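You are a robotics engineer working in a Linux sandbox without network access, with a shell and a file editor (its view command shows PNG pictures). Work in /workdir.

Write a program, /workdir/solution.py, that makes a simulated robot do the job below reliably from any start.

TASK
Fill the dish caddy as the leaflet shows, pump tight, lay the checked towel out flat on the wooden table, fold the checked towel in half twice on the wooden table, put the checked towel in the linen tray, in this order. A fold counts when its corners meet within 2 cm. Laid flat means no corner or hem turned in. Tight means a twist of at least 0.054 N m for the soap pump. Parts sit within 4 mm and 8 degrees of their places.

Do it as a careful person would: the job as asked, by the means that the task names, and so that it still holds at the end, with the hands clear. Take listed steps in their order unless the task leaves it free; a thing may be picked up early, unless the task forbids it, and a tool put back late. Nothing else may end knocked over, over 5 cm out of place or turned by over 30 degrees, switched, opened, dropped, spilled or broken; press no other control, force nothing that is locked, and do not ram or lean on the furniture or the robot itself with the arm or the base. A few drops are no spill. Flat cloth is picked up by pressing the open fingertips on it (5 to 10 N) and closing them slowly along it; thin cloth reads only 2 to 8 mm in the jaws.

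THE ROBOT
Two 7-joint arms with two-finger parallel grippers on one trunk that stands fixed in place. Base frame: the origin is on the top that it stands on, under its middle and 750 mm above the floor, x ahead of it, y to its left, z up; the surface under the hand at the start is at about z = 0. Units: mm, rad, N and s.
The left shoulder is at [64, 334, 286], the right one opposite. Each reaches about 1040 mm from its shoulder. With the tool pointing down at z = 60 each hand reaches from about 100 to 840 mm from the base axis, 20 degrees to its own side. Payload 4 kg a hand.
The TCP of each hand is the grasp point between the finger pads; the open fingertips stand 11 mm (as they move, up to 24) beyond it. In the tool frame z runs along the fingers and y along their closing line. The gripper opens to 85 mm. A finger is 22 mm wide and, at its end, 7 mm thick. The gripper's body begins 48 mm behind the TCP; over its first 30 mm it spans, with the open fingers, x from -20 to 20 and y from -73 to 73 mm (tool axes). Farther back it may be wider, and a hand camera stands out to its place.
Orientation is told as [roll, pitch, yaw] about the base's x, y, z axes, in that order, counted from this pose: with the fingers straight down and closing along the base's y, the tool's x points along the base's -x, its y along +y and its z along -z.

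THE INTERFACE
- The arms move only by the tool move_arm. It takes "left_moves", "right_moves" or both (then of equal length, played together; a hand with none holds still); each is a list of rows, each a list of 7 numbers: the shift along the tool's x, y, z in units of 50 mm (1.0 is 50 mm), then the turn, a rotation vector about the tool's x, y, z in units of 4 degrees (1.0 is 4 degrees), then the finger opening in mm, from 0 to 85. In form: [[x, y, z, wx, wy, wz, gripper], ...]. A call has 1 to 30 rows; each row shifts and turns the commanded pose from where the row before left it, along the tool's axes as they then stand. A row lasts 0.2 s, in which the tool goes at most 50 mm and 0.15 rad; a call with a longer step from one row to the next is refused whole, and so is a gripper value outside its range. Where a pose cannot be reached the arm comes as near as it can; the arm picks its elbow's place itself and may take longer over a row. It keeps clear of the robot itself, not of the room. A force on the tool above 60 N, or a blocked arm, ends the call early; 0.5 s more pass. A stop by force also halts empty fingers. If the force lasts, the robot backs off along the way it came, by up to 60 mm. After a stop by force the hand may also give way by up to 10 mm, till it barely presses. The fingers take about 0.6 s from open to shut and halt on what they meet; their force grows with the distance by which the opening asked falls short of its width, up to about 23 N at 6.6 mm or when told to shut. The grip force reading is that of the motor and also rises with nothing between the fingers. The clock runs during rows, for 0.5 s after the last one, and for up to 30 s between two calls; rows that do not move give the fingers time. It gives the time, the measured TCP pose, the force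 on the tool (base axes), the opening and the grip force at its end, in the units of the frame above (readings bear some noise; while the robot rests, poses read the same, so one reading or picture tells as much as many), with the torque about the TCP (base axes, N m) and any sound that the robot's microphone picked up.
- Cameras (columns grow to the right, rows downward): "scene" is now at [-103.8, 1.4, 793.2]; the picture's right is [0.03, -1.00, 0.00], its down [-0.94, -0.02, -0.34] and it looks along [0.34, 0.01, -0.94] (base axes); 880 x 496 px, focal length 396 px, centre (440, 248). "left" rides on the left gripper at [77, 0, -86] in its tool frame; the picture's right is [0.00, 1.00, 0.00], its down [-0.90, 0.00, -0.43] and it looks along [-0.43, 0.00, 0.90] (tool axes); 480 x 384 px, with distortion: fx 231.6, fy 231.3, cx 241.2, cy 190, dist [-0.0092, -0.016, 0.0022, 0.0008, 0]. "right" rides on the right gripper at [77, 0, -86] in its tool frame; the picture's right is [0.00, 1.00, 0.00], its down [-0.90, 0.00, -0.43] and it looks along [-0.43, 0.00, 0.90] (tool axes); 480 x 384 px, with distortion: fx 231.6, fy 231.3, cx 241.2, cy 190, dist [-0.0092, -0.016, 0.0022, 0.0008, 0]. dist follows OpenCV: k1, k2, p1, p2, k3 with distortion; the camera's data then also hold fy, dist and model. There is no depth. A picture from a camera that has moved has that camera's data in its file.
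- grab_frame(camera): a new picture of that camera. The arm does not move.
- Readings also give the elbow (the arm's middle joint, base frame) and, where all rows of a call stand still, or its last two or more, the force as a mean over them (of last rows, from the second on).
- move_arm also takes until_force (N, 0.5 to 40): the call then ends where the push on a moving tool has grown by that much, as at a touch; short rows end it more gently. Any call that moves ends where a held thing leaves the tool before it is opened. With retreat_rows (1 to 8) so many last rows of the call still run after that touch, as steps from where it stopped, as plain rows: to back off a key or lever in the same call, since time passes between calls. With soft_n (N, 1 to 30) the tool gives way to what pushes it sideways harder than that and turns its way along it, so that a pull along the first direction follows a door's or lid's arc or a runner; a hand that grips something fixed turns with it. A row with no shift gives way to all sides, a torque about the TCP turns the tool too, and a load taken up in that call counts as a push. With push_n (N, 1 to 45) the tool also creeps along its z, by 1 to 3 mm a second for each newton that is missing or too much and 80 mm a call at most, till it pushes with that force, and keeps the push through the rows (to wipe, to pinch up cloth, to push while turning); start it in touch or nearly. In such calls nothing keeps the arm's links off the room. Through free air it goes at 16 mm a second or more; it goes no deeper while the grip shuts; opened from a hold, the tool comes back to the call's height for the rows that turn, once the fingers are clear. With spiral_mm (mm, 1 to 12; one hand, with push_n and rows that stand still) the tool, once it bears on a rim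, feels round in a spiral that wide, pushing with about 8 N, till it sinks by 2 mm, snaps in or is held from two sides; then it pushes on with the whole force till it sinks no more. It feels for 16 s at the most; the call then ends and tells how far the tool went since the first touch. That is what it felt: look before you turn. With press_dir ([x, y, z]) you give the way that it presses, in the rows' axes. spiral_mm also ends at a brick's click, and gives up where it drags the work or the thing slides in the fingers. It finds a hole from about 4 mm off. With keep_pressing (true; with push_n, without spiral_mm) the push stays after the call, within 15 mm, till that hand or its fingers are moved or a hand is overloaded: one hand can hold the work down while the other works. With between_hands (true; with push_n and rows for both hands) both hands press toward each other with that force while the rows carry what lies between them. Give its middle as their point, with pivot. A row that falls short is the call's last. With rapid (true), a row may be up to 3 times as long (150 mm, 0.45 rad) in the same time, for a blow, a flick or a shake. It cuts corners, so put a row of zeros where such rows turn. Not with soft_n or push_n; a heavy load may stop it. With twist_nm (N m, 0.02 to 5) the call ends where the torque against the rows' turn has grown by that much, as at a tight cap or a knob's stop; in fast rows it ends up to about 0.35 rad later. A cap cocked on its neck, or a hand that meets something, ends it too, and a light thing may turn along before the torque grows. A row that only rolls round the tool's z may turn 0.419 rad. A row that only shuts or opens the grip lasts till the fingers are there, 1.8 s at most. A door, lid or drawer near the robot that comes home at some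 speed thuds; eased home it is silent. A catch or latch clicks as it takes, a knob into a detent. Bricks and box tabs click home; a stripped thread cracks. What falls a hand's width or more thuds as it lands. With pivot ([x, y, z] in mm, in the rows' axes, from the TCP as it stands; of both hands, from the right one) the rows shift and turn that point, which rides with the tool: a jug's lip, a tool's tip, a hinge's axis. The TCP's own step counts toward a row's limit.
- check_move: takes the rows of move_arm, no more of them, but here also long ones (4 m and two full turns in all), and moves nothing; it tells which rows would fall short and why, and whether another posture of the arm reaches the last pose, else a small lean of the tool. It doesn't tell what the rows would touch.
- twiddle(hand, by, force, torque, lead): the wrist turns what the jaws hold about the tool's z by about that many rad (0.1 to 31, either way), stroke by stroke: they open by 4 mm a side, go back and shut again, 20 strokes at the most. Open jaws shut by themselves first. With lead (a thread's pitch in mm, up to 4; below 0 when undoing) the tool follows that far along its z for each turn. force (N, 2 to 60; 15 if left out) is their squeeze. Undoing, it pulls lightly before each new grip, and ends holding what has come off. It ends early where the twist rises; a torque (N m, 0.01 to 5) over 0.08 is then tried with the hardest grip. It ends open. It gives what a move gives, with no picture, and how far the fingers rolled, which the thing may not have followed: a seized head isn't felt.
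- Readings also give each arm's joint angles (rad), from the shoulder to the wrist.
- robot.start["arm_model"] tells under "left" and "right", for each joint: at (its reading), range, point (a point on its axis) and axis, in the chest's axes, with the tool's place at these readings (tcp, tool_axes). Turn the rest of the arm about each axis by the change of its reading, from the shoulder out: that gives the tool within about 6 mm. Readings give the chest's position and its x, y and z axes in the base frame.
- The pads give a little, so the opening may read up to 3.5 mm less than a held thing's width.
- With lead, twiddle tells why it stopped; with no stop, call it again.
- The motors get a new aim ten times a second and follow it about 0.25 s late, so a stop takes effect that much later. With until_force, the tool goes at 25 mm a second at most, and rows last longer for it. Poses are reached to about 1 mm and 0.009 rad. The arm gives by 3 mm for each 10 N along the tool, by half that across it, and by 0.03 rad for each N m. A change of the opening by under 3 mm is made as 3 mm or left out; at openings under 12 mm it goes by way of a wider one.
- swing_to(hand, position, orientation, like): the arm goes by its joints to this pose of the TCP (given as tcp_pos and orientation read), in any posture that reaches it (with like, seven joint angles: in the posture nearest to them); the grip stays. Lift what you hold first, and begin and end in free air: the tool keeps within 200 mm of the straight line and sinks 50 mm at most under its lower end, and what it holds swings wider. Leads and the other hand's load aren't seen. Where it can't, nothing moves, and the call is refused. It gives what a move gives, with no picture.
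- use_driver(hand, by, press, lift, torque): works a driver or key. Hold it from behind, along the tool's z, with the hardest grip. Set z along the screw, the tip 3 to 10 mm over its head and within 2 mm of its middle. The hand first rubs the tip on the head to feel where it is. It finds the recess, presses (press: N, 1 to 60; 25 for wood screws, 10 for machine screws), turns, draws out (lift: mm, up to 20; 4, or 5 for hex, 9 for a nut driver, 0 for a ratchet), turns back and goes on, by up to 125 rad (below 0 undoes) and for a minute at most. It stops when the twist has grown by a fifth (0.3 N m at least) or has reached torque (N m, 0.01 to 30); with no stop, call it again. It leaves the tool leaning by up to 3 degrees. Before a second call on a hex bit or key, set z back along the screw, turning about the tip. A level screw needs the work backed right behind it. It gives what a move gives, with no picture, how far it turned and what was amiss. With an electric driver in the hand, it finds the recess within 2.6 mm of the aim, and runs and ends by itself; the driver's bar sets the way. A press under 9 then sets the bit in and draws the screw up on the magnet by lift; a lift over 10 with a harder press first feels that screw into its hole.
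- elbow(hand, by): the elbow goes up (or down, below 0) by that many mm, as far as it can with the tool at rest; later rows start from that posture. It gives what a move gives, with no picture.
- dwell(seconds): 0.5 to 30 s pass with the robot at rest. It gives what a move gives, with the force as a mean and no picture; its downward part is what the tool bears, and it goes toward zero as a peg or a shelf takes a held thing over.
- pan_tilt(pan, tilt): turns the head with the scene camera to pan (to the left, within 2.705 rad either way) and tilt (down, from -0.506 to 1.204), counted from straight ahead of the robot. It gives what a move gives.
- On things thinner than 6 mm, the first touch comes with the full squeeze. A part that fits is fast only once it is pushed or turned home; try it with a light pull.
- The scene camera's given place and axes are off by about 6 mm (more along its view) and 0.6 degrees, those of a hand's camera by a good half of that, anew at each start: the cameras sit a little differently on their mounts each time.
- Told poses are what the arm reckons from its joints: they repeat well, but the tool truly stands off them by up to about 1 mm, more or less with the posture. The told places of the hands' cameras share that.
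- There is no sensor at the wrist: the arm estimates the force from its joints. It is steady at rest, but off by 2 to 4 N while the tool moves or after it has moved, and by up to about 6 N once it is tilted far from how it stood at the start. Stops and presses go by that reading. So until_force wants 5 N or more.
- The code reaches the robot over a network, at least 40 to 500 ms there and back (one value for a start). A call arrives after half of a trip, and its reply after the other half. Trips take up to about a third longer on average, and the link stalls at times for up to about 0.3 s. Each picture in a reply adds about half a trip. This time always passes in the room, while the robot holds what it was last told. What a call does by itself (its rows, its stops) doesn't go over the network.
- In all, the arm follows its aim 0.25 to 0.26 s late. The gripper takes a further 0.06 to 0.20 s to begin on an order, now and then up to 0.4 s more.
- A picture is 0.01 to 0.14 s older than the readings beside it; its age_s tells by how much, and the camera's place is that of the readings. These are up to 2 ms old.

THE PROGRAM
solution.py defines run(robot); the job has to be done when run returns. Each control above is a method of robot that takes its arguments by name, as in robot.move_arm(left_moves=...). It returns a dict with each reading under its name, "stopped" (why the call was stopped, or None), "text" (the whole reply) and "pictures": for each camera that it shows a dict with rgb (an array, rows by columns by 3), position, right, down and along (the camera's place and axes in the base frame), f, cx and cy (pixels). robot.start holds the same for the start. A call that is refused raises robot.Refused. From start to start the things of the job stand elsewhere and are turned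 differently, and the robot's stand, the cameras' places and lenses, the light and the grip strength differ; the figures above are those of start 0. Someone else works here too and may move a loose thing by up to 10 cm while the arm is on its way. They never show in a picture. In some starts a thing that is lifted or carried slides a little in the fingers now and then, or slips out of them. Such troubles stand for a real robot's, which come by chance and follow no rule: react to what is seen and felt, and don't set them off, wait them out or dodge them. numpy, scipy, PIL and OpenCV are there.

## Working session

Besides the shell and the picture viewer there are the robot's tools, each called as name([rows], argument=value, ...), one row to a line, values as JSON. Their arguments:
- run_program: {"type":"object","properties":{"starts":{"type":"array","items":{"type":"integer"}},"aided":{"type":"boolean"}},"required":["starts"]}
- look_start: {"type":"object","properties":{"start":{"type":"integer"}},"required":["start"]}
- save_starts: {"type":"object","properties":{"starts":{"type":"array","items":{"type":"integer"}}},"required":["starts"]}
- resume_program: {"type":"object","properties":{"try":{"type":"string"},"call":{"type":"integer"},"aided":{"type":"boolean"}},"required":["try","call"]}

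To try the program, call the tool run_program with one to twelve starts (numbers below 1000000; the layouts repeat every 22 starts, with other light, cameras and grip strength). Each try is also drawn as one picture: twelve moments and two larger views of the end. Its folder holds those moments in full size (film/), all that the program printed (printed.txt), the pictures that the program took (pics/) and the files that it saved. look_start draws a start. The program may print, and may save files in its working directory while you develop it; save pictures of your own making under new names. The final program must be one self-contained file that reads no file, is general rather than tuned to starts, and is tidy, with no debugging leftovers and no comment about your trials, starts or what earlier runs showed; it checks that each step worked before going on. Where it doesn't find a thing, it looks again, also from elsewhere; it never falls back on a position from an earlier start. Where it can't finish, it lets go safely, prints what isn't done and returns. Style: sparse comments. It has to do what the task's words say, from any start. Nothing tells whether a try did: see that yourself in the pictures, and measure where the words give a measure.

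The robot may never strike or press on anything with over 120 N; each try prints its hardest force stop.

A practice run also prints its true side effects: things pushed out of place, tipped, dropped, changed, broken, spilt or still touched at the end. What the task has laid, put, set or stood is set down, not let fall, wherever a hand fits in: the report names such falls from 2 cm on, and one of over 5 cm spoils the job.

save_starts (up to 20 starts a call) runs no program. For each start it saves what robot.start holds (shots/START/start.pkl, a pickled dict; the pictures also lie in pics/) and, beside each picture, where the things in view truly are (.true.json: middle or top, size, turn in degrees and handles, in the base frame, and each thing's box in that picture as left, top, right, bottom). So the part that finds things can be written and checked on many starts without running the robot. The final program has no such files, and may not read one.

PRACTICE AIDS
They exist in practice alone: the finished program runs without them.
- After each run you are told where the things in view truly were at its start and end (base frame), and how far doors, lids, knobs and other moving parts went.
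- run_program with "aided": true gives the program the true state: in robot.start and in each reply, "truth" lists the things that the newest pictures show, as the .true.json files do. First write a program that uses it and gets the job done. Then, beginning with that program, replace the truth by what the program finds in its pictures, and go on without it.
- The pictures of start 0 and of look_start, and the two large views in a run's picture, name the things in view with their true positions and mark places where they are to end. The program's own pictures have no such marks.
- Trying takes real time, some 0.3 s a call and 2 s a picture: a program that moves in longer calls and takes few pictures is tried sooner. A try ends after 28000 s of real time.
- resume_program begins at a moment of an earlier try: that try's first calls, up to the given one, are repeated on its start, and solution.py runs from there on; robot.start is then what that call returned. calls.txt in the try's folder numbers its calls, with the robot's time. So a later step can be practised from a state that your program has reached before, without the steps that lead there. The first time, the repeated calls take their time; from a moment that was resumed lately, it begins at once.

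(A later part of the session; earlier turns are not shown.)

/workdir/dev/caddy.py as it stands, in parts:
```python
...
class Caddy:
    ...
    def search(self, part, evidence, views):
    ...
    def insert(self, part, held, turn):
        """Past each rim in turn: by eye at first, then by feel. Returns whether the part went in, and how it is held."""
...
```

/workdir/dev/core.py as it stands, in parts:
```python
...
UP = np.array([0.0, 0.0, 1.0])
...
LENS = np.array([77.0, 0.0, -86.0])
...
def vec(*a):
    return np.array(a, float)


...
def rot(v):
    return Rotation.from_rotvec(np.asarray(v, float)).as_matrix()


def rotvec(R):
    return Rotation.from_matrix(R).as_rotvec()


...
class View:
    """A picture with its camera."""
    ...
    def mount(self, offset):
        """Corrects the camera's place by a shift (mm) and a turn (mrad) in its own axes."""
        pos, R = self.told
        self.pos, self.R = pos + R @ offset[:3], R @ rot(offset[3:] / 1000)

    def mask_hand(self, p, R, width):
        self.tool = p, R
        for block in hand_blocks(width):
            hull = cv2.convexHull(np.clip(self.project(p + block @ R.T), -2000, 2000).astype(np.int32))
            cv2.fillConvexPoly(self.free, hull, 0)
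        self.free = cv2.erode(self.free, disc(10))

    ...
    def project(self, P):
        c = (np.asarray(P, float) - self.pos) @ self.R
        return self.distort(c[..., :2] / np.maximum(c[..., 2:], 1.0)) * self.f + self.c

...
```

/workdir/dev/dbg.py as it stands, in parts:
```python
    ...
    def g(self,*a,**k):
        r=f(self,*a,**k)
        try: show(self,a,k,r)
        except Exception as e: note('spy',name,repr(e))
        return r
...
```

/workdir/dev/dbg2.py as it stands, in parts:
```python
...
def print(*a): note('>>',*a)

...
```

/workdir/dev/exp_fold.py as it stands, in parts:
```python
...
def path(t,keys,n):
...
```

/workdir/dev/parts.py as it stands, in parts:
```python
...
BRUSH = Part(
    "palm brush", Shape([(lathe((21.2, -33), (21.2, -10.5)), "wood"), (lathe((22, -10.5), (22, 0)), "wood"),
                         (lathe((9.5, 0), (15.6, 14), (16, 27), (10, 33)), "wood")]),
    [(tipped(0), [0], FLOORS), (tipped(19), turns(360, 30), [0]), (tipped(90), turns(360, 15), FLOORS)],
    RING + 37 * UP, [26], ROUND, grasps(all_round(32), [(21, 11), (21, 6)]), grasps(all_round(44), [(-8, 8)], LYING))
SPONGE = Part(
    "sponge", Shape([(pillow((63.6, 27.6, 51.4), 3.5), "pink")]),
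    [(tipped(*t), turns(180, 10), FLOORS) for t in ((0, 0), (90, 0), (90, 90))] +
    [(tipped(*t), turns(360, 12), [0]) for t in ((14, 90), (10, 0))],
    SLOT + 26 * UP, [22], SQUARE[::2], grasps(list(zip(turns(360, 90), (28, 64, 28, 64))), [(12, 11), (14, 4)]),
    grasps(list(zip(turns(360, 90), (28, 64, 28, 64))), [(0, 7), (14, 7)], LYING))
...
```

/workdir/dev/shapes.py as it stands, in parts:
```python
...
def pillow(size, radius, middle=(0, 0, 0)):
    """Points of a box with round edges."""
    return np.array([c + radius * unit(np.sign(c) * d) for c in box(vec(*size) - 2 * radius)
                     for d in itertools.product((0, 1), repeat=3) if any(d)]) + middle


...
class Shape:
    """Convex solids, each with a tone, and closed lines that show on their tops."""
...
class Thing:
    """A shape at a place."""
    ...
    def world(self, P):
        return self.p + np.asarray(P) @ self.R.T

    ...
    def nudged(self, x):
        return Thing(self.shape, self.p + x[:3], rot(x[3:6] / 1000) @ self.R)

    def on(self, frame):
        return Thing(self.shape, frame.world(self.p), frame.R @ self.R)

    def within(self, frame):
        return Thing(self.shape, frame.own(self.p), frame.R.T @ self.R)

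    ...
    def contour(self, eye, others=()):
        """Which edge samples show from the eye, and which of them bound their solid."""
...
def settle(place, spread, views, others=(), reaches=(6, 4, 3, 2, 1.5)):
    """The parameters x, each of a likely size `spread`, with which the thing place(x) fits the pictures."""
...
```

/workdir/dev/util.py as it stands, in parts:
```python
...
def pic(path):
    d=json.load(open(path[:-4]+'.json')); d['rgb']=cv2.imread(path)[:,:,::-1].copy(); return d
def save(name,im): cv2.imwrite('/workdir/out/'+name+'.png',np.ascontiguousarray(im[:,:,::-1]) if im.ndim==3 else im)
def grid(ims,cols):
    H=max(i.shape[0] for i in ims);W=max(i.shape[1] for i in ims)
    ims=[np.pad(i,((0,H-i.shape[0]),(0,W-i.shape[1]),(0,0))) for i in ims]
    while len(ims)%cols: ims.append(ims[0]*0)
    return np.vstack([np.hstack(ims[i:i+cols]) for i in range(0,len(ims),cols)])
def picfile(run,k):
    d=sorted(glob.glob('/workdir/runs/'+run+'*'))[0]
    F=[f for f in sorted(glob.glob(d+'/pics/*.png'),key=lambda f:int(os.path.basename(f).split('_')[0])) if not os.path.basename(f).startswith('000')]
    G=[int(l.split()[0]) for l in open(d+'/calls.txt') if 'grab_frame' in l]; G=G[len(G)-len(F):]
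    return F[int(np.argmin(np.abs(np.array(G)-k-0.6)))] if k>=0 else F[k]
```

```bash
cd /workdir; cat dev/seen.py dev/t27.py; grep -n -A7 -E "see #(413|425|435|448) " runs/101_start17/log.txt | cut -c1-220; grep -n -A5 -E "see #(320|332|345|391|401) " runs/099_start10/log.txt | cut -c1-220
```

```text
# python3 dev/seen.py x0 x1 y0 y1 res cols run:call,call ...
import sys; sys.path.insert(0,'/workdir/dev'); from util import *
exec(open('/workdir/dev/core.py').read())
x0,x1,y0,y1,res,cols=map(float,sys.argv[1:7]); ims=[]
for a in sys.argv[7:]:
    run,ks=a.split(':')
    for k in ks.split(','):
        v=View(pic(picfile(run,int(k)))); uv=v.project(level_grid((x0,y0),(x1,y1),res,4)[::-1,::-1]).astype(np.float32)
        im=cv2.remap(v.rgb,uv[...,0],uv[...,1],cv2.INTER_CUBIC); cv2.putText(im,run[-3:]+':'+k,(3,14),0,.5,(255,0,0),1); ims.append(im)
save('a',grid(ims,int(cols)))
import sys,time,re; sys.path.insert(0,'/workdir/dev'); from util import *
exec(''.join(open('/workdir/dev/'+f+'.py').read() for f in 'core shapes parts caddy cloth towel'.split())); note=lambda *a:None
ims=[]
for a in sys.argv[2:]:
    run,ks=a.split(':'); L=open(sorted(glob.glob(f'/workdir/runs/{run}*'))[0]+'/log.txt').read().split('\n'); S=[l for l in L if l.startswith('scene')]
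    for k in ks.split(','):
        v=View(pic(picfile(run,int(k))))
        if S: v.mount(vec(*map(float,re.findall(r'-?\d+\.\d*',S[0])[:6])))
        c=Cloth(v,(100,-440),(625,360)); im=c.rgb.copy(); ix=lambda p:tuple(int(x) for x in ((p[:2]-c.low)/c.res)[::-1])
        for p in c.edge: im[ix(p)[::-1]]=(255,0,0)
        for i in c.tips(): cv2.circle(im,ix(c.edge[i]),3,(0,0,255),1)
        for q in c.corners: cv2.circle(im,ix(q.point),7,(255,0,255),1)
        im=im[::-1,::-1][:300,40:].copy(); cv2.putText(im,run[-3:]+':'+k,(3,14),0,.5,(255,255,0),1); ims.append(im)
save('a',grid(ims,int(sys.argv[1])))
149:see #413 t821 a0.99 [[258, -296], [582, -266]] TRUE [[540, 207, 21], [242, 182, 1], [254, -294, 1], [582, -270, 3]] 0.96 21.0
150-rect (492.0, 328.0) [  5.4   9.9 -13.4 -10.3] stray 5.2
151-slack [10.4 -3.9 11.5  5.5] [ True False False False]
152-rect (492.0, 328.0) [  5.4   9.9 -13.4 -10.3] stray 5.2
153-tips [[225.0, 185.0], [255.0, -296.0], [586.0, -267.0], [546.0, 212.0]] [ True False False False] [-10.4   3.9 -11.5  -5.5]
154->> skim #413
155-chk #416
156-moved? 0.000
157:see #425 t845 a1.00 [[257, -296], [583, -265]] TRUE [[543, 207, 20], [236, 182, 1], [254, -294, 1], [582, -270, 3]] 0.97 20.0
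158-rect (492.0, 328.0) [  7.3   7.8 -10.2  -5.7] stray 4.9
159-slack [10.  -2.1  7.4 -3.7] [ True False False False]
160-rect (492.0, 328.0) [  7.3   7.8 -10.2  -5.7] stray 4.9
161-tips [[219.0, 185.0], [255.0, -296.0], [584.0, -270.0], [549.0, 214.0]] [ True False False False] [-10.    2.1  -7.4   3.7]
162->> smooth #425
163-pulls [-0.9 12.4  0. ] [-0.5 -5.6  0. ]
164-chk #428
--
166:see #435 t865 a1.00 [[256, -294], [582, -266]] TRUE [[544, 208, 19], [236, 184, 1], [251, -290, 2], [581, -270, 3]] 0.97 19.0
167-rect (492.0, 328.0) [  6.    9.  -10.8  -4.8] stray 4.7
168-slack [ 8.5 -3.7 10.3 -3.4] [ True False False False]
169-rect (492.0, 328.0) [  6.    9.  -10.8  -4.8] stray 4.7
170-tips [[219.0, 188.0], [255.0, -294.0], [586.0, -267.0], [549.0, 214.0]] [ True False False False] [ -8.5   3.7 -10.3   3.4]
171->> skim #435
172-chk #439
173-moved? 0.000
174:see #448 t890 a1.01 [[254, -291], [583, -266], [544, 217]] TRUE [[546, 216, 10], [232, 184, 1], [249, -288, 2], [581, -270, 3]] 0.98 10.0
175-rect (492.0, 328.0) [ 1.5 10.6 -5.9 -2.7] stray 4.1
176-slack [14.6 -6.1  1.2 -7.1] [ True False False False]
177-rect (492.0, 328.0) [ 1.5 10.6 -5.9 -2.7] stray 4.1
178-tips [[214.0, 186.0], [251.0, -290.0], [584.0, -270.0], [548.0, 220.0]] [ True False False False] [-14.6   6.1  -1.2   7.1]
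179->> spread #448
180-chk #451
181-moved? 0.000
123:see #320 t752 a0.96 [[208, -291], [532, -286], [530, 190]] TRUE [[205, -287, 17], [530, -288, 1], [525, 179, 1], [210, 179, 1]] 0.95 17.0
124-rect (492.0, 328.0) [-39.1   6.1 -14.1   2.7] stray 5.2
125-rect (492.0, 328.0) [-39.1   6.1 -14.1   2.7] stray 5.2
126-tips [[207.0, 178.0], [212.0, -293.0], [533.0, -283.0], [528.0, 192.0]] [ True False False False] [-20.7  -6.3 -17.3  -6.2]
127->> skim #320
128-chk #323
--
130:see #332 t777 a0.94 [[178, -249], [502, -243], [477, 219]] TRUE [[175, -245, 16], [501, -246, 1], [470, 205, 1], [159, 215, 1]] 0.92 17.0
131-rect (492.0, 328.0) [-37.3   6.1 -24.3 -11.5] stray 8.8
132-rect (492.0, 328.0) [-37.3   6.1 -24.3 -11.5] stray 8.8
133-tips [[154.0, 214.0], [182.0, -251.0], [502.0, -244.0], [476.0, 219.0]] [False False False False] [-25.8  -7.8 -28.7  -6.6]
134->> smooth #332
135-pulls [ 8.  31.5  0. ] [11.3 -5.1  0. ]
--
138:see #345 t804 a0.95 [[184, -251], [513, -235], [477, 239]] TRUE [[182, -247, 16], [512, -238, 1], [477, 223, 1], [166, 219, 1]] 0.93 17.0
139-rect (492.0, 328.0) [-41.1   5.3 -14.   -7.1] stray 6.2
140-rect (492.0, 328.0) [-41.1   5.3 -14.   -7.1] stray 6.2
141-tips [[160.0, 215.0], [186.0, -251.0], [512.0, -235.0], [476.0, 238.0]] [ True False False False] [-24.5  -1.5 -17.4 -11.8]
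142->> skim #345
143-chk #348
--
167:see #391 t917 a0.95 [[188, -250], [515, -229], [482, 243]] TRUE [[185, -247, 16], [513, -232, 1], [482, 229, 1], [170, 221, 1]] 0.93 17.0
168-rect (492.0, 328.0) [-40.1   3.2 -16.8  -3.4] stray 5.0
169-rect (492.0, 328.0) [-40.1   3.2 -16.8  -3.4] stray 5.0
170-tips [[165.0, 218.0], [191.0, -252.0], [515.0, -229.0], [480.0, 244.0]] [ True False False False] [-21.5  -2.7 -17.6 -11.5]
171->> smooth #391
172-pulls [-15.6  14.5   0. ] [ -4.6 -14.3   0. ]
--
175:see #401 t937 a0.97 [[183, -259], [513, -228], [472, 242]] TRUE [[179, -258, 6], [512, -232, 1], [470, 228, 1], [152, 229, 1]] 0.95 13.0
176-rect (492.0, 328.0) [-20.9   3.5 -20.3  -3.4] stray 6.8
177-slack [ 2.6 -2.7 18.5  4.6] [ True False False False]
178-rect (492.0, 328.0) [-20.9   3.5 -20.3  -3.4] stray 6.8
179-tips [[147.0, 226.0], [185.0, -262.0], [514.0, -229.0], [470.0, 243.0]] [ True False False False] [ -2.6   2.7 -18.5  -4.6]
180->> skim #401
```

```bash
cd /workdir; python3 dev/seen.py 190 310 130 250 0.5 4 101_start17:316,328,338,350,364,399,425,448; cp out/a.png out/b.png; python3 dev/seen.py 490 610 150 270 0.5 4 101_start17:399,413,425,448; python3 -c "
import cv2,numpy as np
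cv2.imwrite('out/a.png',np.vstack([cv2.imread('out/b.png'),cv2.imread('out/a.png')]))"; grep -E "see #(316|328|338|350|364|399) " runs/101_start17/log.txt
```

```text
see #316 t631 a0.99 [[229, -294], [559, -277]] TRUE [[546, 186, 1], [234, 173, 1], [226, -295, 1], [555, -285, 1]] 0.96 16.0
see #328 t655 a1.02 [[229, -293], [559, -277], [549, 200]] TRUE [[543, 202, 1], [222, 183, 1], [226, -295, 1], [555, -284, 1]] 0.99 12.0
see #338 t673 a1.01 [[226, -292], [557, -276], [548, 200]] TRUE [[542, 202, 1], [222, 186, 1], [223, -289, 1], [554, -282, 1]] 0.99 10.0
see #350 t697 a1.02 [[226, -291], [557, -276], [547, 202]] TRUE [[541, 203, 1], [220, 185, 1], [223, -289, 1], [554, -282, 1]] 0.99 11.0
see #364 t722 a1.00 [[244, -294], [574, -275]] TRUE [[544, 205, 5], [235, 185, 1], [240, -292, 1], [570, -275, 7]] 0.97 13.0
see #399 t789 a1.01 [[240, -296], [572, -276], [538, 207]] TRUE [[542, 210, 1], [225, 181, 1], [237, -293, 1], [569, -276, 6]] 0.98 8.0
```

View /workdir/out/a.png

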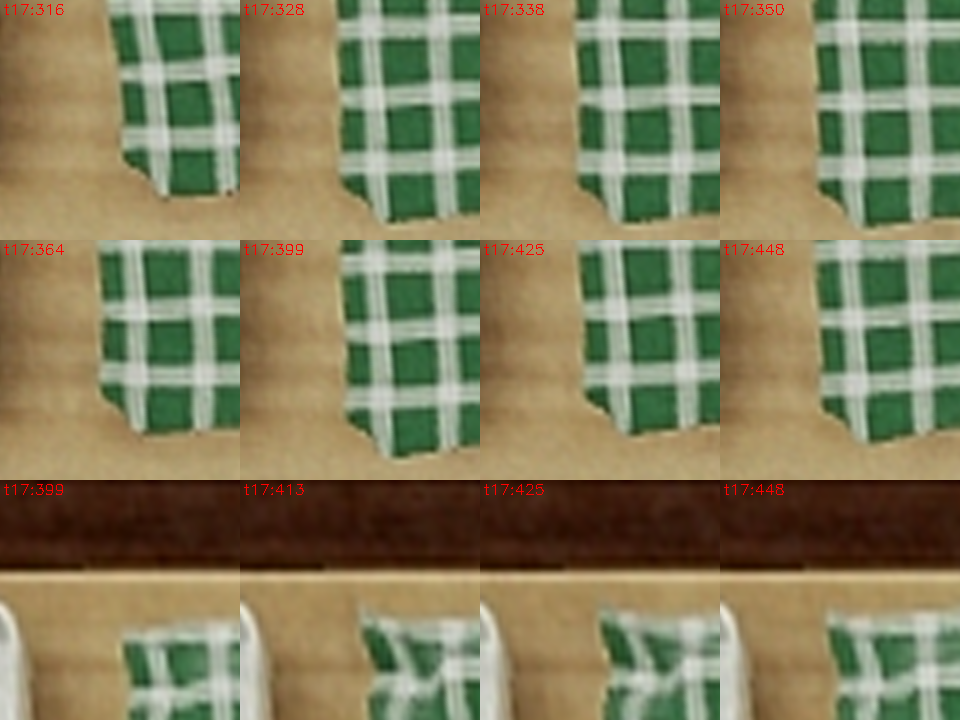

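```bash
cd /workdir; for s in 21 9 15; do echo == $s; grep -n -A60 -m1 -E "inspect #[0-9]+ palm brush True" runs/101_start$s/log.txt | cut -c1-210 | grep -v -E "found (flask|pump)" | head -42; done
```

```text
== 21
16:inspect #75 palm brush True [ 259.6 -624.5   52.4] t0 s0.58 [ 0.7 -0.3  1.4] yaw -0 caddy [ 258.9 -559.8    0. ] -0.0
17-took #87 sponge w 44.9 6.6 held [ 0.5  0.  12.6] [-69.4  69.6 -68.7]
18-lower 0.1 [ 457.9 -629.6   35.7]
20-found sponge [ 455.9 -629.5   23.8] t90 s0.66
22-  #105 t191 elbow {'hand': 'right', 'by': 129.38} r[ 520.3 -573.5  159.6] F[0.3 0.4 0.9] w85.2/0.1 
23-took #113 sponge w 44.4 6.2 held [ 6.7 -0.1 25.3] [-110.5 -110.2   29.3]
24-align #117 [ 1.6 -0.   3.1] [-0.   0.1  0.1] seat [ 258.9 -564.1   40. ] el 616.9 
25-align #119 [0. 0. 0.] [0. 0. 0.] seat [ 258.9 -564.1   40. ] el 613.9 UNSEEN
26-lower 24.7 [ 258.4 -571.4   93.4]
27-align #123 [0. 0. 0.] [0. 0. 0.] seat [ 258.9 -564.1   40. ] el 614.9 UNSEEN
28-lower 24.2 [ 258.2 -571.2   92.9]
29-lower 23.9 [ 259.4 -569.2   92.6]
30-lower 23.6 [ 258.6 -572.8   92.3]
31-lower 23.3 [ 257.7 -571.4   92. ]
32-lower 22.7 [ 260.6 -571.2   91.4]
33-align #135 [0. 0. 0.] [0. 0. 0.] seat [ 258.9 -564.1   40. ] el 614.1 UNSEEN
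34-lower 21.8 [ 258.6 -571.1   90.5]
35-lower 20.6 [ 259.7 -567.8   89.3]
36-lower 18.9 [ 259.1 -573.7   87.6]
37-lower 18.8 [ 256.9 -569.6   87.5]
38-lower 17.6 [ 260.5 -572.1   86.3]
39-lower 14.2 [ 257.5 -572.6   82.9]
40-lower 9.8 [ 257.6 -573.4   78.5]
41-lower 8.0 [ 259.8 -569.9   76.7]
42-lower 0.7 [ 260.6 -572.7   69.4]
43-inspect #159 sponge False [ 261.2 -561.6   41.3] t1 s0.34 [2.4 2.5 1.3] yaw 180 caddy [ 258.9 -559.8    0. ] -0.0
45-found sponge None
47-found sponge None
48-found sponge None
49-found sponge None
50-found sponge [ 308.4 -575.6   38. ] t90 s0.10
51-found sponge [ 173.2 -462.5   26.6] t0 s0.00
52->> sponge: the sponge was not found
54-found sponge None
56-found sponge None
57-found sponge None
58-found sponge None
59-found sponge [ 313.9 -551.7   39.1] t90 s0.09
60-found sponge [ 173.4 -462.6   26.5] t0 s0.00
61->> sponge: the sponge was not found
63-found sponge None
65-found sponge None
== 9
16:inspect #77 palm brush True [ 258.1 -623.9   51.7] t0 s0.65 [-0.7 -0.4  0.7] yaw 0 caddy [ 258.9 -559.     0. ] -0.1
17-  #81 t154 elbow {'hand': 'right', 'by': 139.95} r[ 362.7 -626.5  159.8] F[ 0.4 -1.5  0.7] w85.1/0.0  right hand out of reach, approached as far as the arm can: row 1
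18-took #89 sponge w 43.9 6.4 held [ 8.2 -0.2 25.2] [-104.7 -103.5   37.6]
19-align #94 [0. 0. 0.] [0. 0. 0.] seat [ 258.9 -563.3   40. ] el 581.0 UNSEEN
20-align #96 [0. 0. 0.] [0. 0. 0.] seat [ 258.9 -563.3   40. ] el 576.9 UNSEEN
21-lower 23.8 [ 259.2 -572.8   88.4]
22-align #100 [0. 0. 0.] [0. 0. 0.] seat [ 258.9 -563.3   40. ] el 576.0 UNSEEN
23-lower 21.4 [ 258.6 -573.5   86. ]
24-lower 21.0 [ 258.7 -573.    85.6]
25-lower 19.9 [ 258.7 -574.7   84.5]
26-lower 19.5 [ 257.2 -573.2   84.1]
27-lower 19.7 [ 259.9 -573.3   84.3]
28-align #112 [4.7 0.  5.7] [-0. -0.  0.] seat [ 258.9 -563.3   40. ] el 576.2 
29-lower 11.6 [ 258.5 -573.    83.6]
30-lower 8.4 [ 258.6 -575.    80.4]
31-lower 9.6 [ 258.5 -571.7   81.6]
32-lower 1.6 [ 259.4 -573.1   73.6]
33-inspect #126 sponge False [ 259.2 -561.8   41.5] t1 s0.22 [0.2 1.5 1.5] yaw 179 caddy [ 258.9 -559.     0. ] -0.1
34-inspect #130 sponge False [ 259.2 -561.5   41.1] t1 s0.23 [0.5 1.7 1.1] yaw 179 caddy [ 258.7 -558.9    0. ] -0.1
36-found sponge None
38-found sponge None
39-found sponge None
40-found sponge None
41-found sponge None
42-found sponge [ 459.3 -458.7   39.7] t90 s0.02
43->> sponge: the sponge was not found
45-found sponge None
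47-found sponge None
48-found sponge None
49-found sponge None
50-found sponge None
51-found sponge [ 466.4 -447.5   39.1] t90 s0.01
52->> sponge: the sponge was not found
54-found sponge None
56-found sponge None
57-found sponge None
58-found sponge None
59-found sponge None
60-found sponge [ 462.2 -449.    39.6] t90 s0.01
61->> sponge: the sponge was not found
63-found sponge None
65-found sponge None
== 15
16:inspect #77 palm brush True [ 257.2 -622.9   52.3] t1 s0.62 [-0.6 -0.1  1.3] yaw 0 caddy [ 258.1 -558.2    0. ] -0.2
17-took #88 sponge w 18.8 7.5 held [-0.9 -0.1 24.9] [-179.8   -0.     0.6]
18-align #92 [0. 0. 0.] [0. 0. 0.] seat [ 258.1 -562.5   40. ] el 680.1 UNSEEN
19-align #94 [-0. -0.  0.] [-0. -0. -0.] seat [ 257.7 -562.8   40. ] el 676.1 
20-lower 22.2 [ 258.7 -563.    87.1]
21-align #98 [0. 0. 0.] [0. 0. 0.] seat [ 257.7 -562.8   40. ] el 675.2 UNSEEN
22-lower 18.8 [ 259.8 -563.6   83.7]
23-lower 15.0 [ 258.3 -562.9   79.9]
24-lower 8.3 [ 257.7 -562.8   73.2]
25-lower 7.9 [ 259.2 -563.1   72.8]
26-lower 6.5 [ 260.1 -563.1   71.4]
27-lower 4.6 [ 258.7 -563.2   69.5]
28-lower 3.6 [ 258.9 -565.1   68.5]
29-lower 2.8 [ 258.6 -562.1   67.7]
30-inspect #119 sponge True [ 258.6 -561.9   43.8] t0 s0.32 [1.  1.  3.8] yaw -1 caddy [ 257.6 -558.6    0. ] -0.2
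31-took #130 flask w 46.0 19.0 held [ 0.9 -0.1 18.7] [ 127.2 -127.3   -0.4]
32-align #134 [ 0.1 -0.1 -0. ] [-0.   0.1 -0.1] seat [ 257.8 -490.7   62.5] el 697.1 
33-align #136 [0.1 0.  0. ] [ 0.   0.1 -0.1] seat [ 257.8 -490.7   62.5] el 693.0 
34-lower 0.7 [ 258.3 -489.6   81.9]
35-inspect #146 flask True [ 257.2 -491.    63.6] t0 s0.47 [-0.6 -0.4  1.1] yaw 0 caddy [ 257.6 -558.6    0. ] -0.2
36-took #157 pump w 30.0 18.5 held [-0.4 -0.  19.4] [ -39.4 -145.4   10.6]
37-align #160 [0. 0. 0.] [0. 0. 0.] seat [ 388.1 -484.1   78.8] el 640.9 UNSEEN
38-align #162 [0. 0. 0.] [0. 0. 0.] seat [ 388.1 -484.1   78.8] el 638.1 UNSEEN
39-lower 60.6 [ 388.2 -494.1  156. ]
40-lower 60.6 [ 388.4 -494.3  155.9]
41-lower 60.6 [ 388.4 -494.1  156.2]
42-lower 60.7 [ 387.6 -494.8  155.9]
43-lower 60.7 [ 387.7 -493.5  156.4]
44-lower 60.3 [ 388.5 -495.1  155.3]
45-lower 60.5 [ 388.2 -493.5  156.4]
46-lower 60.2 [ 388.1 -494.7  155.1]
47-lower 60.6 [ 388.  -492.9  156.6]
48-lower 59.8 [ 387.8 -495.2  154.5]
49-lower 60.0 [ 388.1 -493.2  156.1]
50-lower 59.5 [ 388.1 -495.   154. ]
51-lower 60.0 [ 387.6 -492.9  156.2]
52-lower 59.6 [ 386.6 -493.8  155. ]
53-lower 59.8 [ 386.6 -494.1  155.1]
54-lower 59.4 [ 386.9 -494.3  155. ]
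55-lower 59.1 [ 387.3 -494.   154.3]
56-lower 59.0 [ 387.4 -494.   154.7]
57-lower 57.9 [ 387.3 -495.6  152.9]
```

```bash
cd /workdir; cat dev/util.py; cat > dev/pp.py <<'E'
# python3 dev/pp.py cols scale run:call,call ...
import sys; sys.path.insert(0,'/workdir/dev'); from util import *
ims=[]
for a in sys.argv[3:]:
    run,ks=a.split(':')
    for k in ks.split(','):
        f=picfile(run,int(k)); im=np.ascontiguousarray(pic(f)['rgb']); s=float(sys.argv[2]); im=cv2.resize(im,None,fx=s,fy=s,interpolation=cv2.INTER_AREA if s<1 else cv2.INTER_CUBIC)
        cv2.putText(im,run[-3:]+':'+k,(3,14),0,.5,(255,0,0),1); ims.append(im)
save('a',grid(ims,int(sys.argv[1])))
E
ls runs/101_start21/pics | grep png | sed -n 15,45p | tr '\n' ' '; ls runs/101_start15/pics | grep png | sed -n 15,45p | tr '\n' ' '
```

```text
import sys,pickle,json,glob,os; sys.path.insert(0,'/workdir/dev')
import numpy as np, cv2
def pic(path):
    d=json.load(open(path[:-4]+'.json')); d['rgb']=cv2.imread(path)[:,:,::-1].copy(); return d
def save(name,im): cv2.imwrite('/workdir/out/'+name+'.png',np.ascontiguousarray(im[:,:,::-1]) if im.ndim==3 else im)
def grid(ims,cols):
    H=max(i.shape[0] for i in ims);W=max(i.shape[1] for i in ims)
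    ims=[np.pad(i,((0,H-i.shape[0]),(0,W-i.shape[1]),(0,0))) for i in ims]
    while len(ims)%cols: ims.append(ims[0]*0)
    return np.vstack([np.hstack(ims[i:i+cols]) for i in range(0,len(ims),cols)])
def picfile(run,k):
    d=sorted(glob.glob('/workdir/runs/'+run+'*'))[0]
    F=[f for f in sorted(glob.glob(d+'/pics/*.png'),key=lambda f:int(os.path.basename(f).split('_')[0])) if not os.path.basename(f).startswith('000')]
    G=[int(l.split()[0]) for l in open(d+'/calls.txt') if 'grab_frame' in l]; G=G[len(G)-len(F):]
    return F[int(np.argmin(np.abs(np.array(G)-k-0.6)))] if k>=0 else F[k]
055_right.png 058_right.png 062_right.png 066_right.png 078_right.png 080_right.png 090_right.png 093_right.png 095_right.png 100_right.png 118_right.png 120_right.png 123_right.png 125_right.png 131_right.png 143_right.png 145_right.png 149_right.png 162_right.png 187_right.png 189_right.png 191_right.png 194_right.png 196_right.png 198_right.png 201_right.png 203_right.png 205_right.png 207_right.png 210_right.png 212_right.png 056_right.png 059_right.png 063_right.png 067_right.png 079_right.png 082_right.png 091_right.png 094_right.png 096_right.png 100_right.png 112_right.png 114_right.png 118_right.png 141_right.png 143_right.png 145_right.png 149_right.png 160_right.png 162_right.png 171_right.png 173_right.png 176_right.png 179_right.png 189_right.png 191_right.png 261_right.png 264_right.png 282_right.png 284_right.png 286_right.png 288_right.png 
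```

```bash
cd /workdir; python3 -c "
import sys; sys.path.insert(0,'dev'); from util import *
F=['21/pics/118','21/pics/120','21/pics/131','21/pics/187','15/pics/094','15/pics/096','15/pics/100','15/pics/141','15/pics/143']
save('a',grid([pic('runs/101_start'+f+'_right.png')['rgb'] for f in F],3))"
```

```text
(no output)
```

View /workdir/out/a.png

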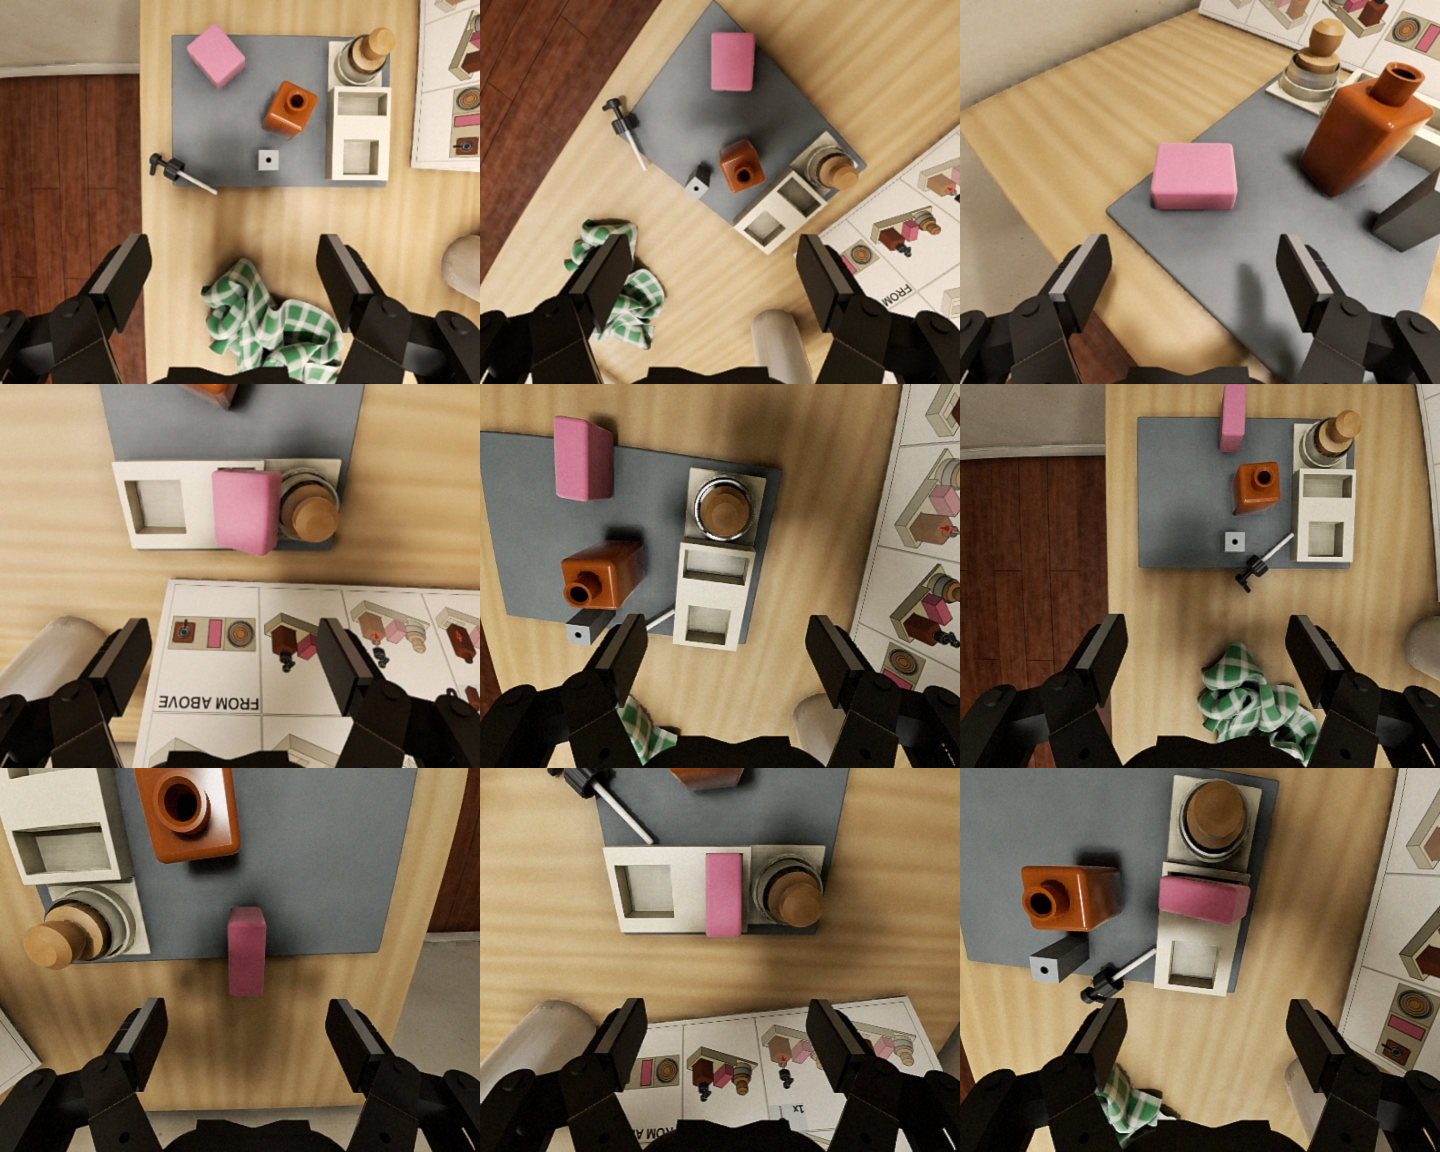

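```bash
cd /workdir; python3 -c "
import sys; sys.path.insert(0,'dev'); from util import *
F=['21/pics/143','21/pics/145','21/pics/162','15/pics/112','15/pics/114','15/pics/118']
save('a',grid([pic('runs/101_start'+f+'_right.png')['rgb'][60:340,70:410] for f in F],3))"; grep -h -A4 -E "took #[0-9]+ sponge" runs/101*/log.txt | cut -c1-130 | grep -E "took|align|lower" | awk '{printf "%s | ", $0; if ($1=="lower") print ""}' | cut -c1-330 | grep took
```

```text
took #107 sponge w 44.8 5.3 held [-0.3  0.1 18.6] [ 126.9 -127.3    0.3] | align #110 [0.6 0.  0.5] [ 0. -0. -0.] seat [ 259.  -563.8   40. ] el 676.0  | align #112 [-0.4 -0.  -0.4] [0. 0. 0.] seat [ 259.  -563.8   40. ] el 672.0  | lower 1.7 [ 259.1 -563.4   60.4] | 
took #86 sponge w 18.4 7.2 held [ 0.1 -0.1 24.7] [  -0.1 -179.9   -0.4] | align #90 [0. 0. 0.] [0. 0. 0.] seat [ 259.7 -562.7   40. ] el 675.0 UNSEEN | align #92 [0. 0. 0.] [0. 0. 0.] seat [ 259.7 -562.7   40. ] el 669.9 UNSEEN | lower 0.4 [ 259.9 -562.6   65.1] | 
took #107 sponge w 18.8 6.6 held [-0.3 -0.1 24.2] [  0.1 179.8   0.3] | align #111 [0. 0. 0.] [0. 0. 0.] seat [ 261.7 -564.7   40. ] el 678.1 UNSEEN | align #113 [-0.1 -0.  -0.2] [-0. -0. -0.] seat [ 262.  -564.6   40. ] el 673.0  | lower 0.9 [ 262.1 -564.    64.9] | 
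took #88 sponge w 18.8 7.5 held [-0.9 -0.1 24.9] [-179.8   -0.     0.6] | align #92 [0. 0. 0.] [0. 0. 0.] seat [ 258.1 -562.5   40. ] el 680.1 UNSEEN | align #94 [-0. -0.  0.] [-0. -0. -0.] seat [ 257.7 -562.8   40. ] el 676.1  | lower 22.2 [ 258.7 -563.    87.1] | 
align #98 [0. 0. 0.] [0. 0. 0.] seat [ 257.7 -562.8   40. ] el 675.2 UNSEEN | took #86 sponge w 44.3 6.3 held [-0.2  0.  18.6] [-127.4 -127.2    0. ] | align #90 [-0.6  0.   7.5] [-0. -0. -0.] seat [ 261.2 -513.4   40. ] el 685.8  | align #92 [-0.2  0.  -0.3] [ 0.   0.  -0.1] seat [ 261.2 -513.4   40. ] el 684.9  | lower 0.2 [ 2
took #86 sponge w 44.0 6.4 held [-0.1 -0.  18.8] [-127.2 -127.1    0.1] | align #90 [-0.2  0.   0.2] [-0.   3.9 -0. ] seat [ 259.8 -564.3   40. ] el 672.9  | align #92 [-0.6  0.  -0.2] [ 0.  -0.1 -0. ] seat [ 259.7 -564.4   40. ] el 674.0  | lower 21.0 [ 259.6 -563.    79.8] | 
align #96 [0.  0.  0.3] [-0.  -0.1  0. ] seat [ 259.9 -564.4   40. ] el 673.1  | took #88 sponge w 18.3 7.8 held [ 0.1 -0.  25.1] [-179.9    0.3   -0. ] | align #92 [-0.1 -0.  -0. ] [ 0.   0.  -0.1] seat [ 258.5 -564.    40. ] el 679.9  | align #94 [-0.1 -0.  -0.1] [-0.  0. -0.] seat [ 258.3 -563.7   40. ] el 675.0  | lower 1.6 
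took #107 sponge w 18.9 6.7 held [ 1.  -0.  24.4] [   0.8 -179.9   -0. ] | align #111 [0. 0. 0.] [0. 0. 0.] seat [ 259.5 -562.9   40. ] el 680.9 UNSEEN | align #113 [0. 0. 0.] [0. 0. 0.] seat [ 259.5 -562.9   40. ] el 675.9 UNSEEN | lower 7.5 [ 257.9 -562.6   71.9] | 
took #107 sponge w 18.4 6.8 held [-0.1 -0.1 24.2] [  -0.2 -179.8   -0.4] | align #111 [-0.   0.  -0.1] [ 0. -0.  0.] seat [ 260.2 -563.2   40. ] el 678.2  | align #113 [ 0.1 -0.   0.1] [ 0.  0. -0.] seat [ 260.4 -563.2   40. ] el 673.8  | lower 1.4 [ 260.  -562.7   65.6] | 
took #87 sponge w 44.9 6.6 held [ 0.5  0.  12.6] [-69.4  69.6 -68.7] | lower 0.1 [ 457.9 -629.6   35.7] | 
took #113 sponge w 44.4 6.2 held [ 6.7 -0.1 25.3] [-110.5 -110.2   29.3] | align #117 [ 1.6 -0.   3.1] [-0.   0.1  0.1] seat [ 258.9 -564.1   40. ] el 616.9  | align #119 [0. 0. 0.] [0. 0. 0.] seat [ 258.9 -564.1   40. ] el 613.9 UNSEEN | lower 24.7 [ 258.4 -571.4   93.4] | 
align #123 [0. 0. 0.] [0. 0. 0.] seat [ 258.9 -564.1   40. ] el 614.9 UNSEEN | took #86 sponge w 44.9 5.8 held [ 0.   0.  18.7] [-127.6  126.9   -0.1] | align #89 [ 0.4 -0.   0.2] [ 0.   0.1 -0.1] seat [ 261.  -563.9   40. ] el 678.9  | align #91 [-0.2  0.  -0.3] [ 0.   0.  -0.1] seat [ 261.  -563.9   40. ] el 673.0  | lower 0.7
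took #89 sponge w 43.9 6.4 held [ 8.2 -0.2 25.2] [-104.7 -103.5   37.6] | align #94 [0. 0. 0.] [0. 0. 0.] seat [ 258.9 -563.3   40. ] el 581.0 UNSEEN | align #96 [0. 0. 0.] [0. 0. 0.] seat [ 258.9 -563.3   40. ] el 576.9 UNSEEN | lower 23.8 [ 259.2 -572.8   88.4] | 
```

View /workdir/out/a.png

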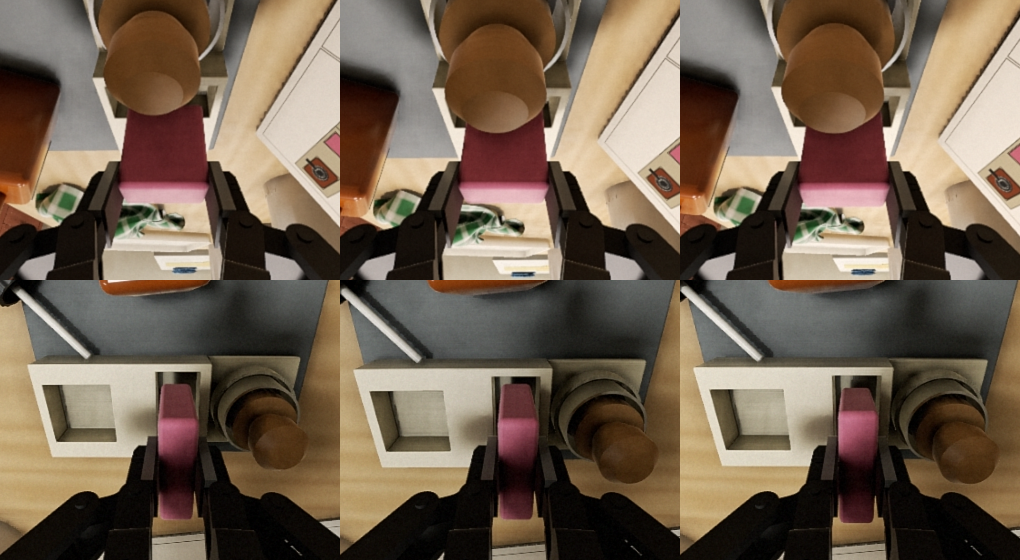

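```bash
cd /workdir; cat > dev/t34.py <<'E'
import sys,time,re; sys.path.insert(0,'/workdir/dev'); from util import *
exec(''.join(open('/workdir/dev/'+f+'.py').read() for f in 'core shapes parts caddy'.split()))
np.set_printoptions(precision=1,suppress=True,linewidth=200)
C=np.array([[0,1,0],[-.9,0,-.43],[-.43,0,.9]]).T; u,_,vt=np.linalg.svd(C); C=u@vt
def load(run,k,width):
    L=open(f'/workdir/runs/{run}/log.txt').read()
    off=vec(*map(float,re.findall(r'-?\d+\.\d*',re.search(r'station .*?s0\.\d+ (.*)',L)[1])))
    v=View(pic(picfile(run+'/',k))); R=v.R@C.T; p=v.pos-R@LENS; v.mount(off); v.mask_hand(p,R,width); return v,Thing(None,p,R)
def draw(v,t,col=(0,255,0),im=None):
    im=cv2.resize(v.rgb,None,fx=2,fy=2,interpolation=cv2.INTER_CUBIC) if im is None else im
    for q in v.project(t.world(t.shape.point[t.contour(v.pos)[0]])): cv2.circle(im,tuple(int(x) for x in q*2+.5),1,col,-1)
    return im
if __name__=='__main__':
  ims=[]
  for d in sorted(glob.glob('/workdir/runs/101_start*')):
    run=os.path.basename(d); L=open(d+'/log.txt').read()
    m=list(re.finditer(r'took #\d+ sponge w ([\d.]+) [\d.]+ held \[(.*?)\] \[(.*?)\]\nalign #(\d+).*\nalign #(\d+).*\nlower (\S+)',L))
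    if not m: continue
    m=m[0]; w=float(m[1]); held=Thing(SPONGE.shape,vec(*map(float,m[2].split())),rot(vec(*map(float,m[3].split()))/57.3))
    size=vec(63.6,27.6,51.4); size[np.argmax(abs(held.R[1]))]=w+float(sys.argv[1]); held.shape=Shape([(pillow(size,3.5),'pink')])
    br=vec(*map(float,re.findall(r'inspect #\d+ palm brush True \[(.*?)\]',L)[-1].split()))
    for k in (m[4],m[5]):
        v,tool=load(run,int(k),w); others=[Thing(BRUSH.shape,br)]
        fits=[settle(lambda x:g.nudged(x).on(tool),(1.5,.7,1.5,15,15,25),[v],others) for g in (held.nudged(np.r_[-sag*UP@tool.R,0,turn,0]) for sag,turn in ((0,0),(4,0),(8,0),(12,0),(0,70),(0,-70),(0,150),(0,-150)))]
        b=max(fits,key=lambda t:t.score+.08*(t is fits[0])); h=b.within(tool)
        print(run,k,'w',w,'lower',m[6],'s%.2f'%b.score,h.p-held.p,rotvec(h.R@held.R.T)*57.3,[round(f.score,2) for f in fits])
        if run[9:] in ('21','9','15','17') and k==m[4]: ims.append(draw(v,b,im=draw(v,held.on(tool),(0,0,255)))[250:650,300:660])
  save('a',grid(ims,4))
E
python3 dev/t34.py 0; grep -h "inspect.*sponge" runs/101*/log.txt | cut -c1-100
```

```text
inspect #122 sponge True [ 258.8 -563.1   42.6] t0 s0.61 [0.1 1.  2.6] yaw -0 caddy [ 258.7 -559.8  
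inspect #102 sponge True [ 259.3 -562.5   41.2] t1 s0.57 [-0.3  0.5  1.2] yaw 179 caddy [ 259.6 -558
inspect #123 sponge True [ 262.2 -564.4   40.7] t0 s0.56 [-0.1  0.4  0.7] yaw -179 caddy [ 262.3 -56
inspect #119 sponge True [ 258.6 -561.9   43.8] t0 s0.32 [1.  1.  3.8] yaw -1 caddy [ 257.6 -558.6  
inspect #102 sponge True [ 262.2 -514.    41. ] t0 s0.55 [ 0.8 -0.2  1. ] yaw -180 caddy [ 261.4 -50
inspect #110 sponge True [ 259.1 -564.8   41.4] t0 s0.53 [-0.9 -0.2  1.4] yaw 1 caddy [ 260.  -560.3
inspect #104 sponge True [ 258.2 -563.5   41.6] t0 s0.55 [-0.5  0.4  1.6] yaw -1 caddy [ 258.7 -559.
inspect #128 sponge True [ 260.7 -562.1   40. ] t0 s0.44 [1.  1.1 0. ] yaw 180 caddy [ 259.7 -558.9 
inspect #123 sponge True [ 260.1 -562.    41.5] t0 s0.51 [-0.3  1.2  1.5] yaw 180 caddy [ 260.4 -558
inspect #159 sponge False [ 261.2 -561.6   41.3] t1 s0.34 [2.4 2.5 1.3] yaw 180 caddy [ 258.9 -559.8
inspect #101 sponge True [ 261.4 -564.4   41.1] t0 s0.57 [ 0.1 -0.6  1.1] yaw 1 caddy [ 261.3 -559.5
inspect #126 sponge False [ 259.2 -561.8   41.5] t1 s0.22 [0.2 1.5 1.5] yaw 179 caddy [ 258.9 -559. 
inspect #130 sponge False [ 259.2 -561.5   41.1] t1 s0.23 [0.5 1.7 1.1] yaw 179 caddy [ 258.7 -558.9Traceback (most recent call last):
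  File "/workdir/dev/t34.py", line 23, in <module>
    v,tool=load(run,int(k),w); others=[Thing(BRUSH.shape,br)]
           ~~~~^^^^^^^^^^^^^^
  File "/workdir/dev/t34.py", line 8, in load
    v=View(pic(picfile(run+'/',k))); R=v.R@C.T; p=v.pos-R@LENS; v.mount(off); v.mask_hand(p,R,width); return v,Thing(None,p,R)
               ~~~~~~~^^^^^^^^^^^
  File "/workdir/dev/util.py", line 14, in picfile
    G=[int(l.split()[0]) for l in open(d+'/calls.txt') if 'grab_frame' in l]; G=G[len(G)-len(F):]
                                  ~~~~^^^^^^^^^^^^^^^^
NotADirectoryError: [Errno 20] Not a directory: '/workdir/runs/101_start1/calls.txt/calls.txt'
```

View /workdir/out/a.png

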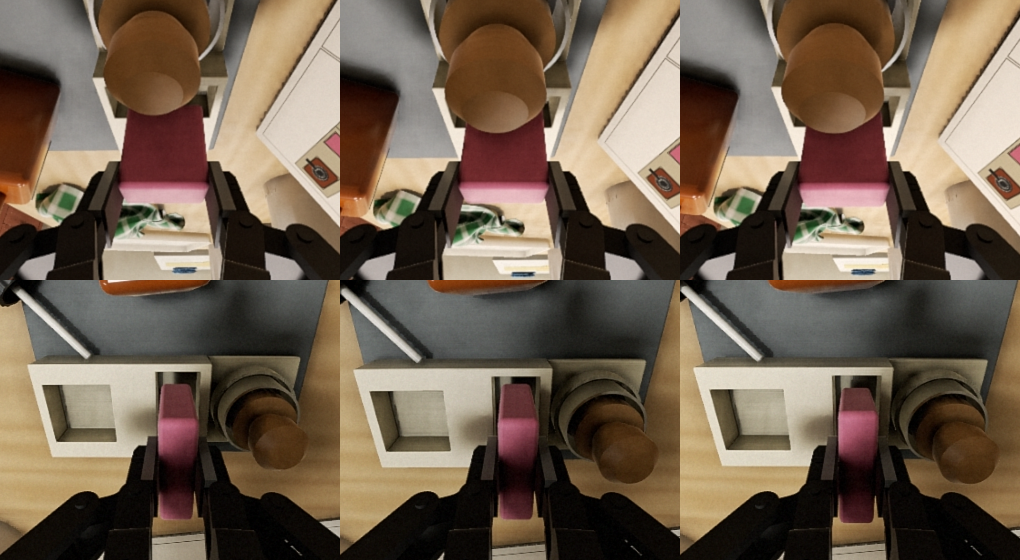

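```bash
cd /workdir; sed -i "s/picfile(run+'\/',k)/picfile(run,k)/" dev/t34.py; python3 dev/t34.py 0
```

```text
101_start1 110 w 44.8 lower 1.7 s0.59 [-0.3  0.  -0. ] [ 0.  -0.1 -0. ] [0.59, 0.2, 0.23, 0.19, 0.28, 0.33, 0.28, 0.11]
101_start1 112 w 44.8 lower 1.7 s0.59 [-0.3  0.  -0. ] [-0. -0.  0.] [0.59, 0.18, 0.31, 0.37, 0.28, 0.31, 0.27, 0.08]Traceback (most recent call last):
  File "/workdir/dev/t34.py", line 23, in <module>
    v,tool=load(run,int(k),w); others=[Thing(BRUSH.shape,br)]
           ~~~~^^^^^^^^^^^^^^
  File "/workdir/dev/t34.py", line 8, in load
    v=View(pic(picfile(run,k))); R=v.R@C.T; p=v.pos-R@LENS; v.mount(off); v.mask_hand(p,R,width); return v,Thing(None,p,R)
               ~~~~~~~^^^^^^^
  File "/workdir/dev/util.py", line 14, in picfile
    G=[int(l.split()[0]) for l in open(d+'/calls.txt') if 'grab_frame' in l]; G=G[len(G)-len(F):]
                                  ~~~~^^^^^^^^^^^^^^^^
FileNotFoundError: [Errno 2] No such file or directory: '/workdir/runs/101_start12/calls.txt'
```

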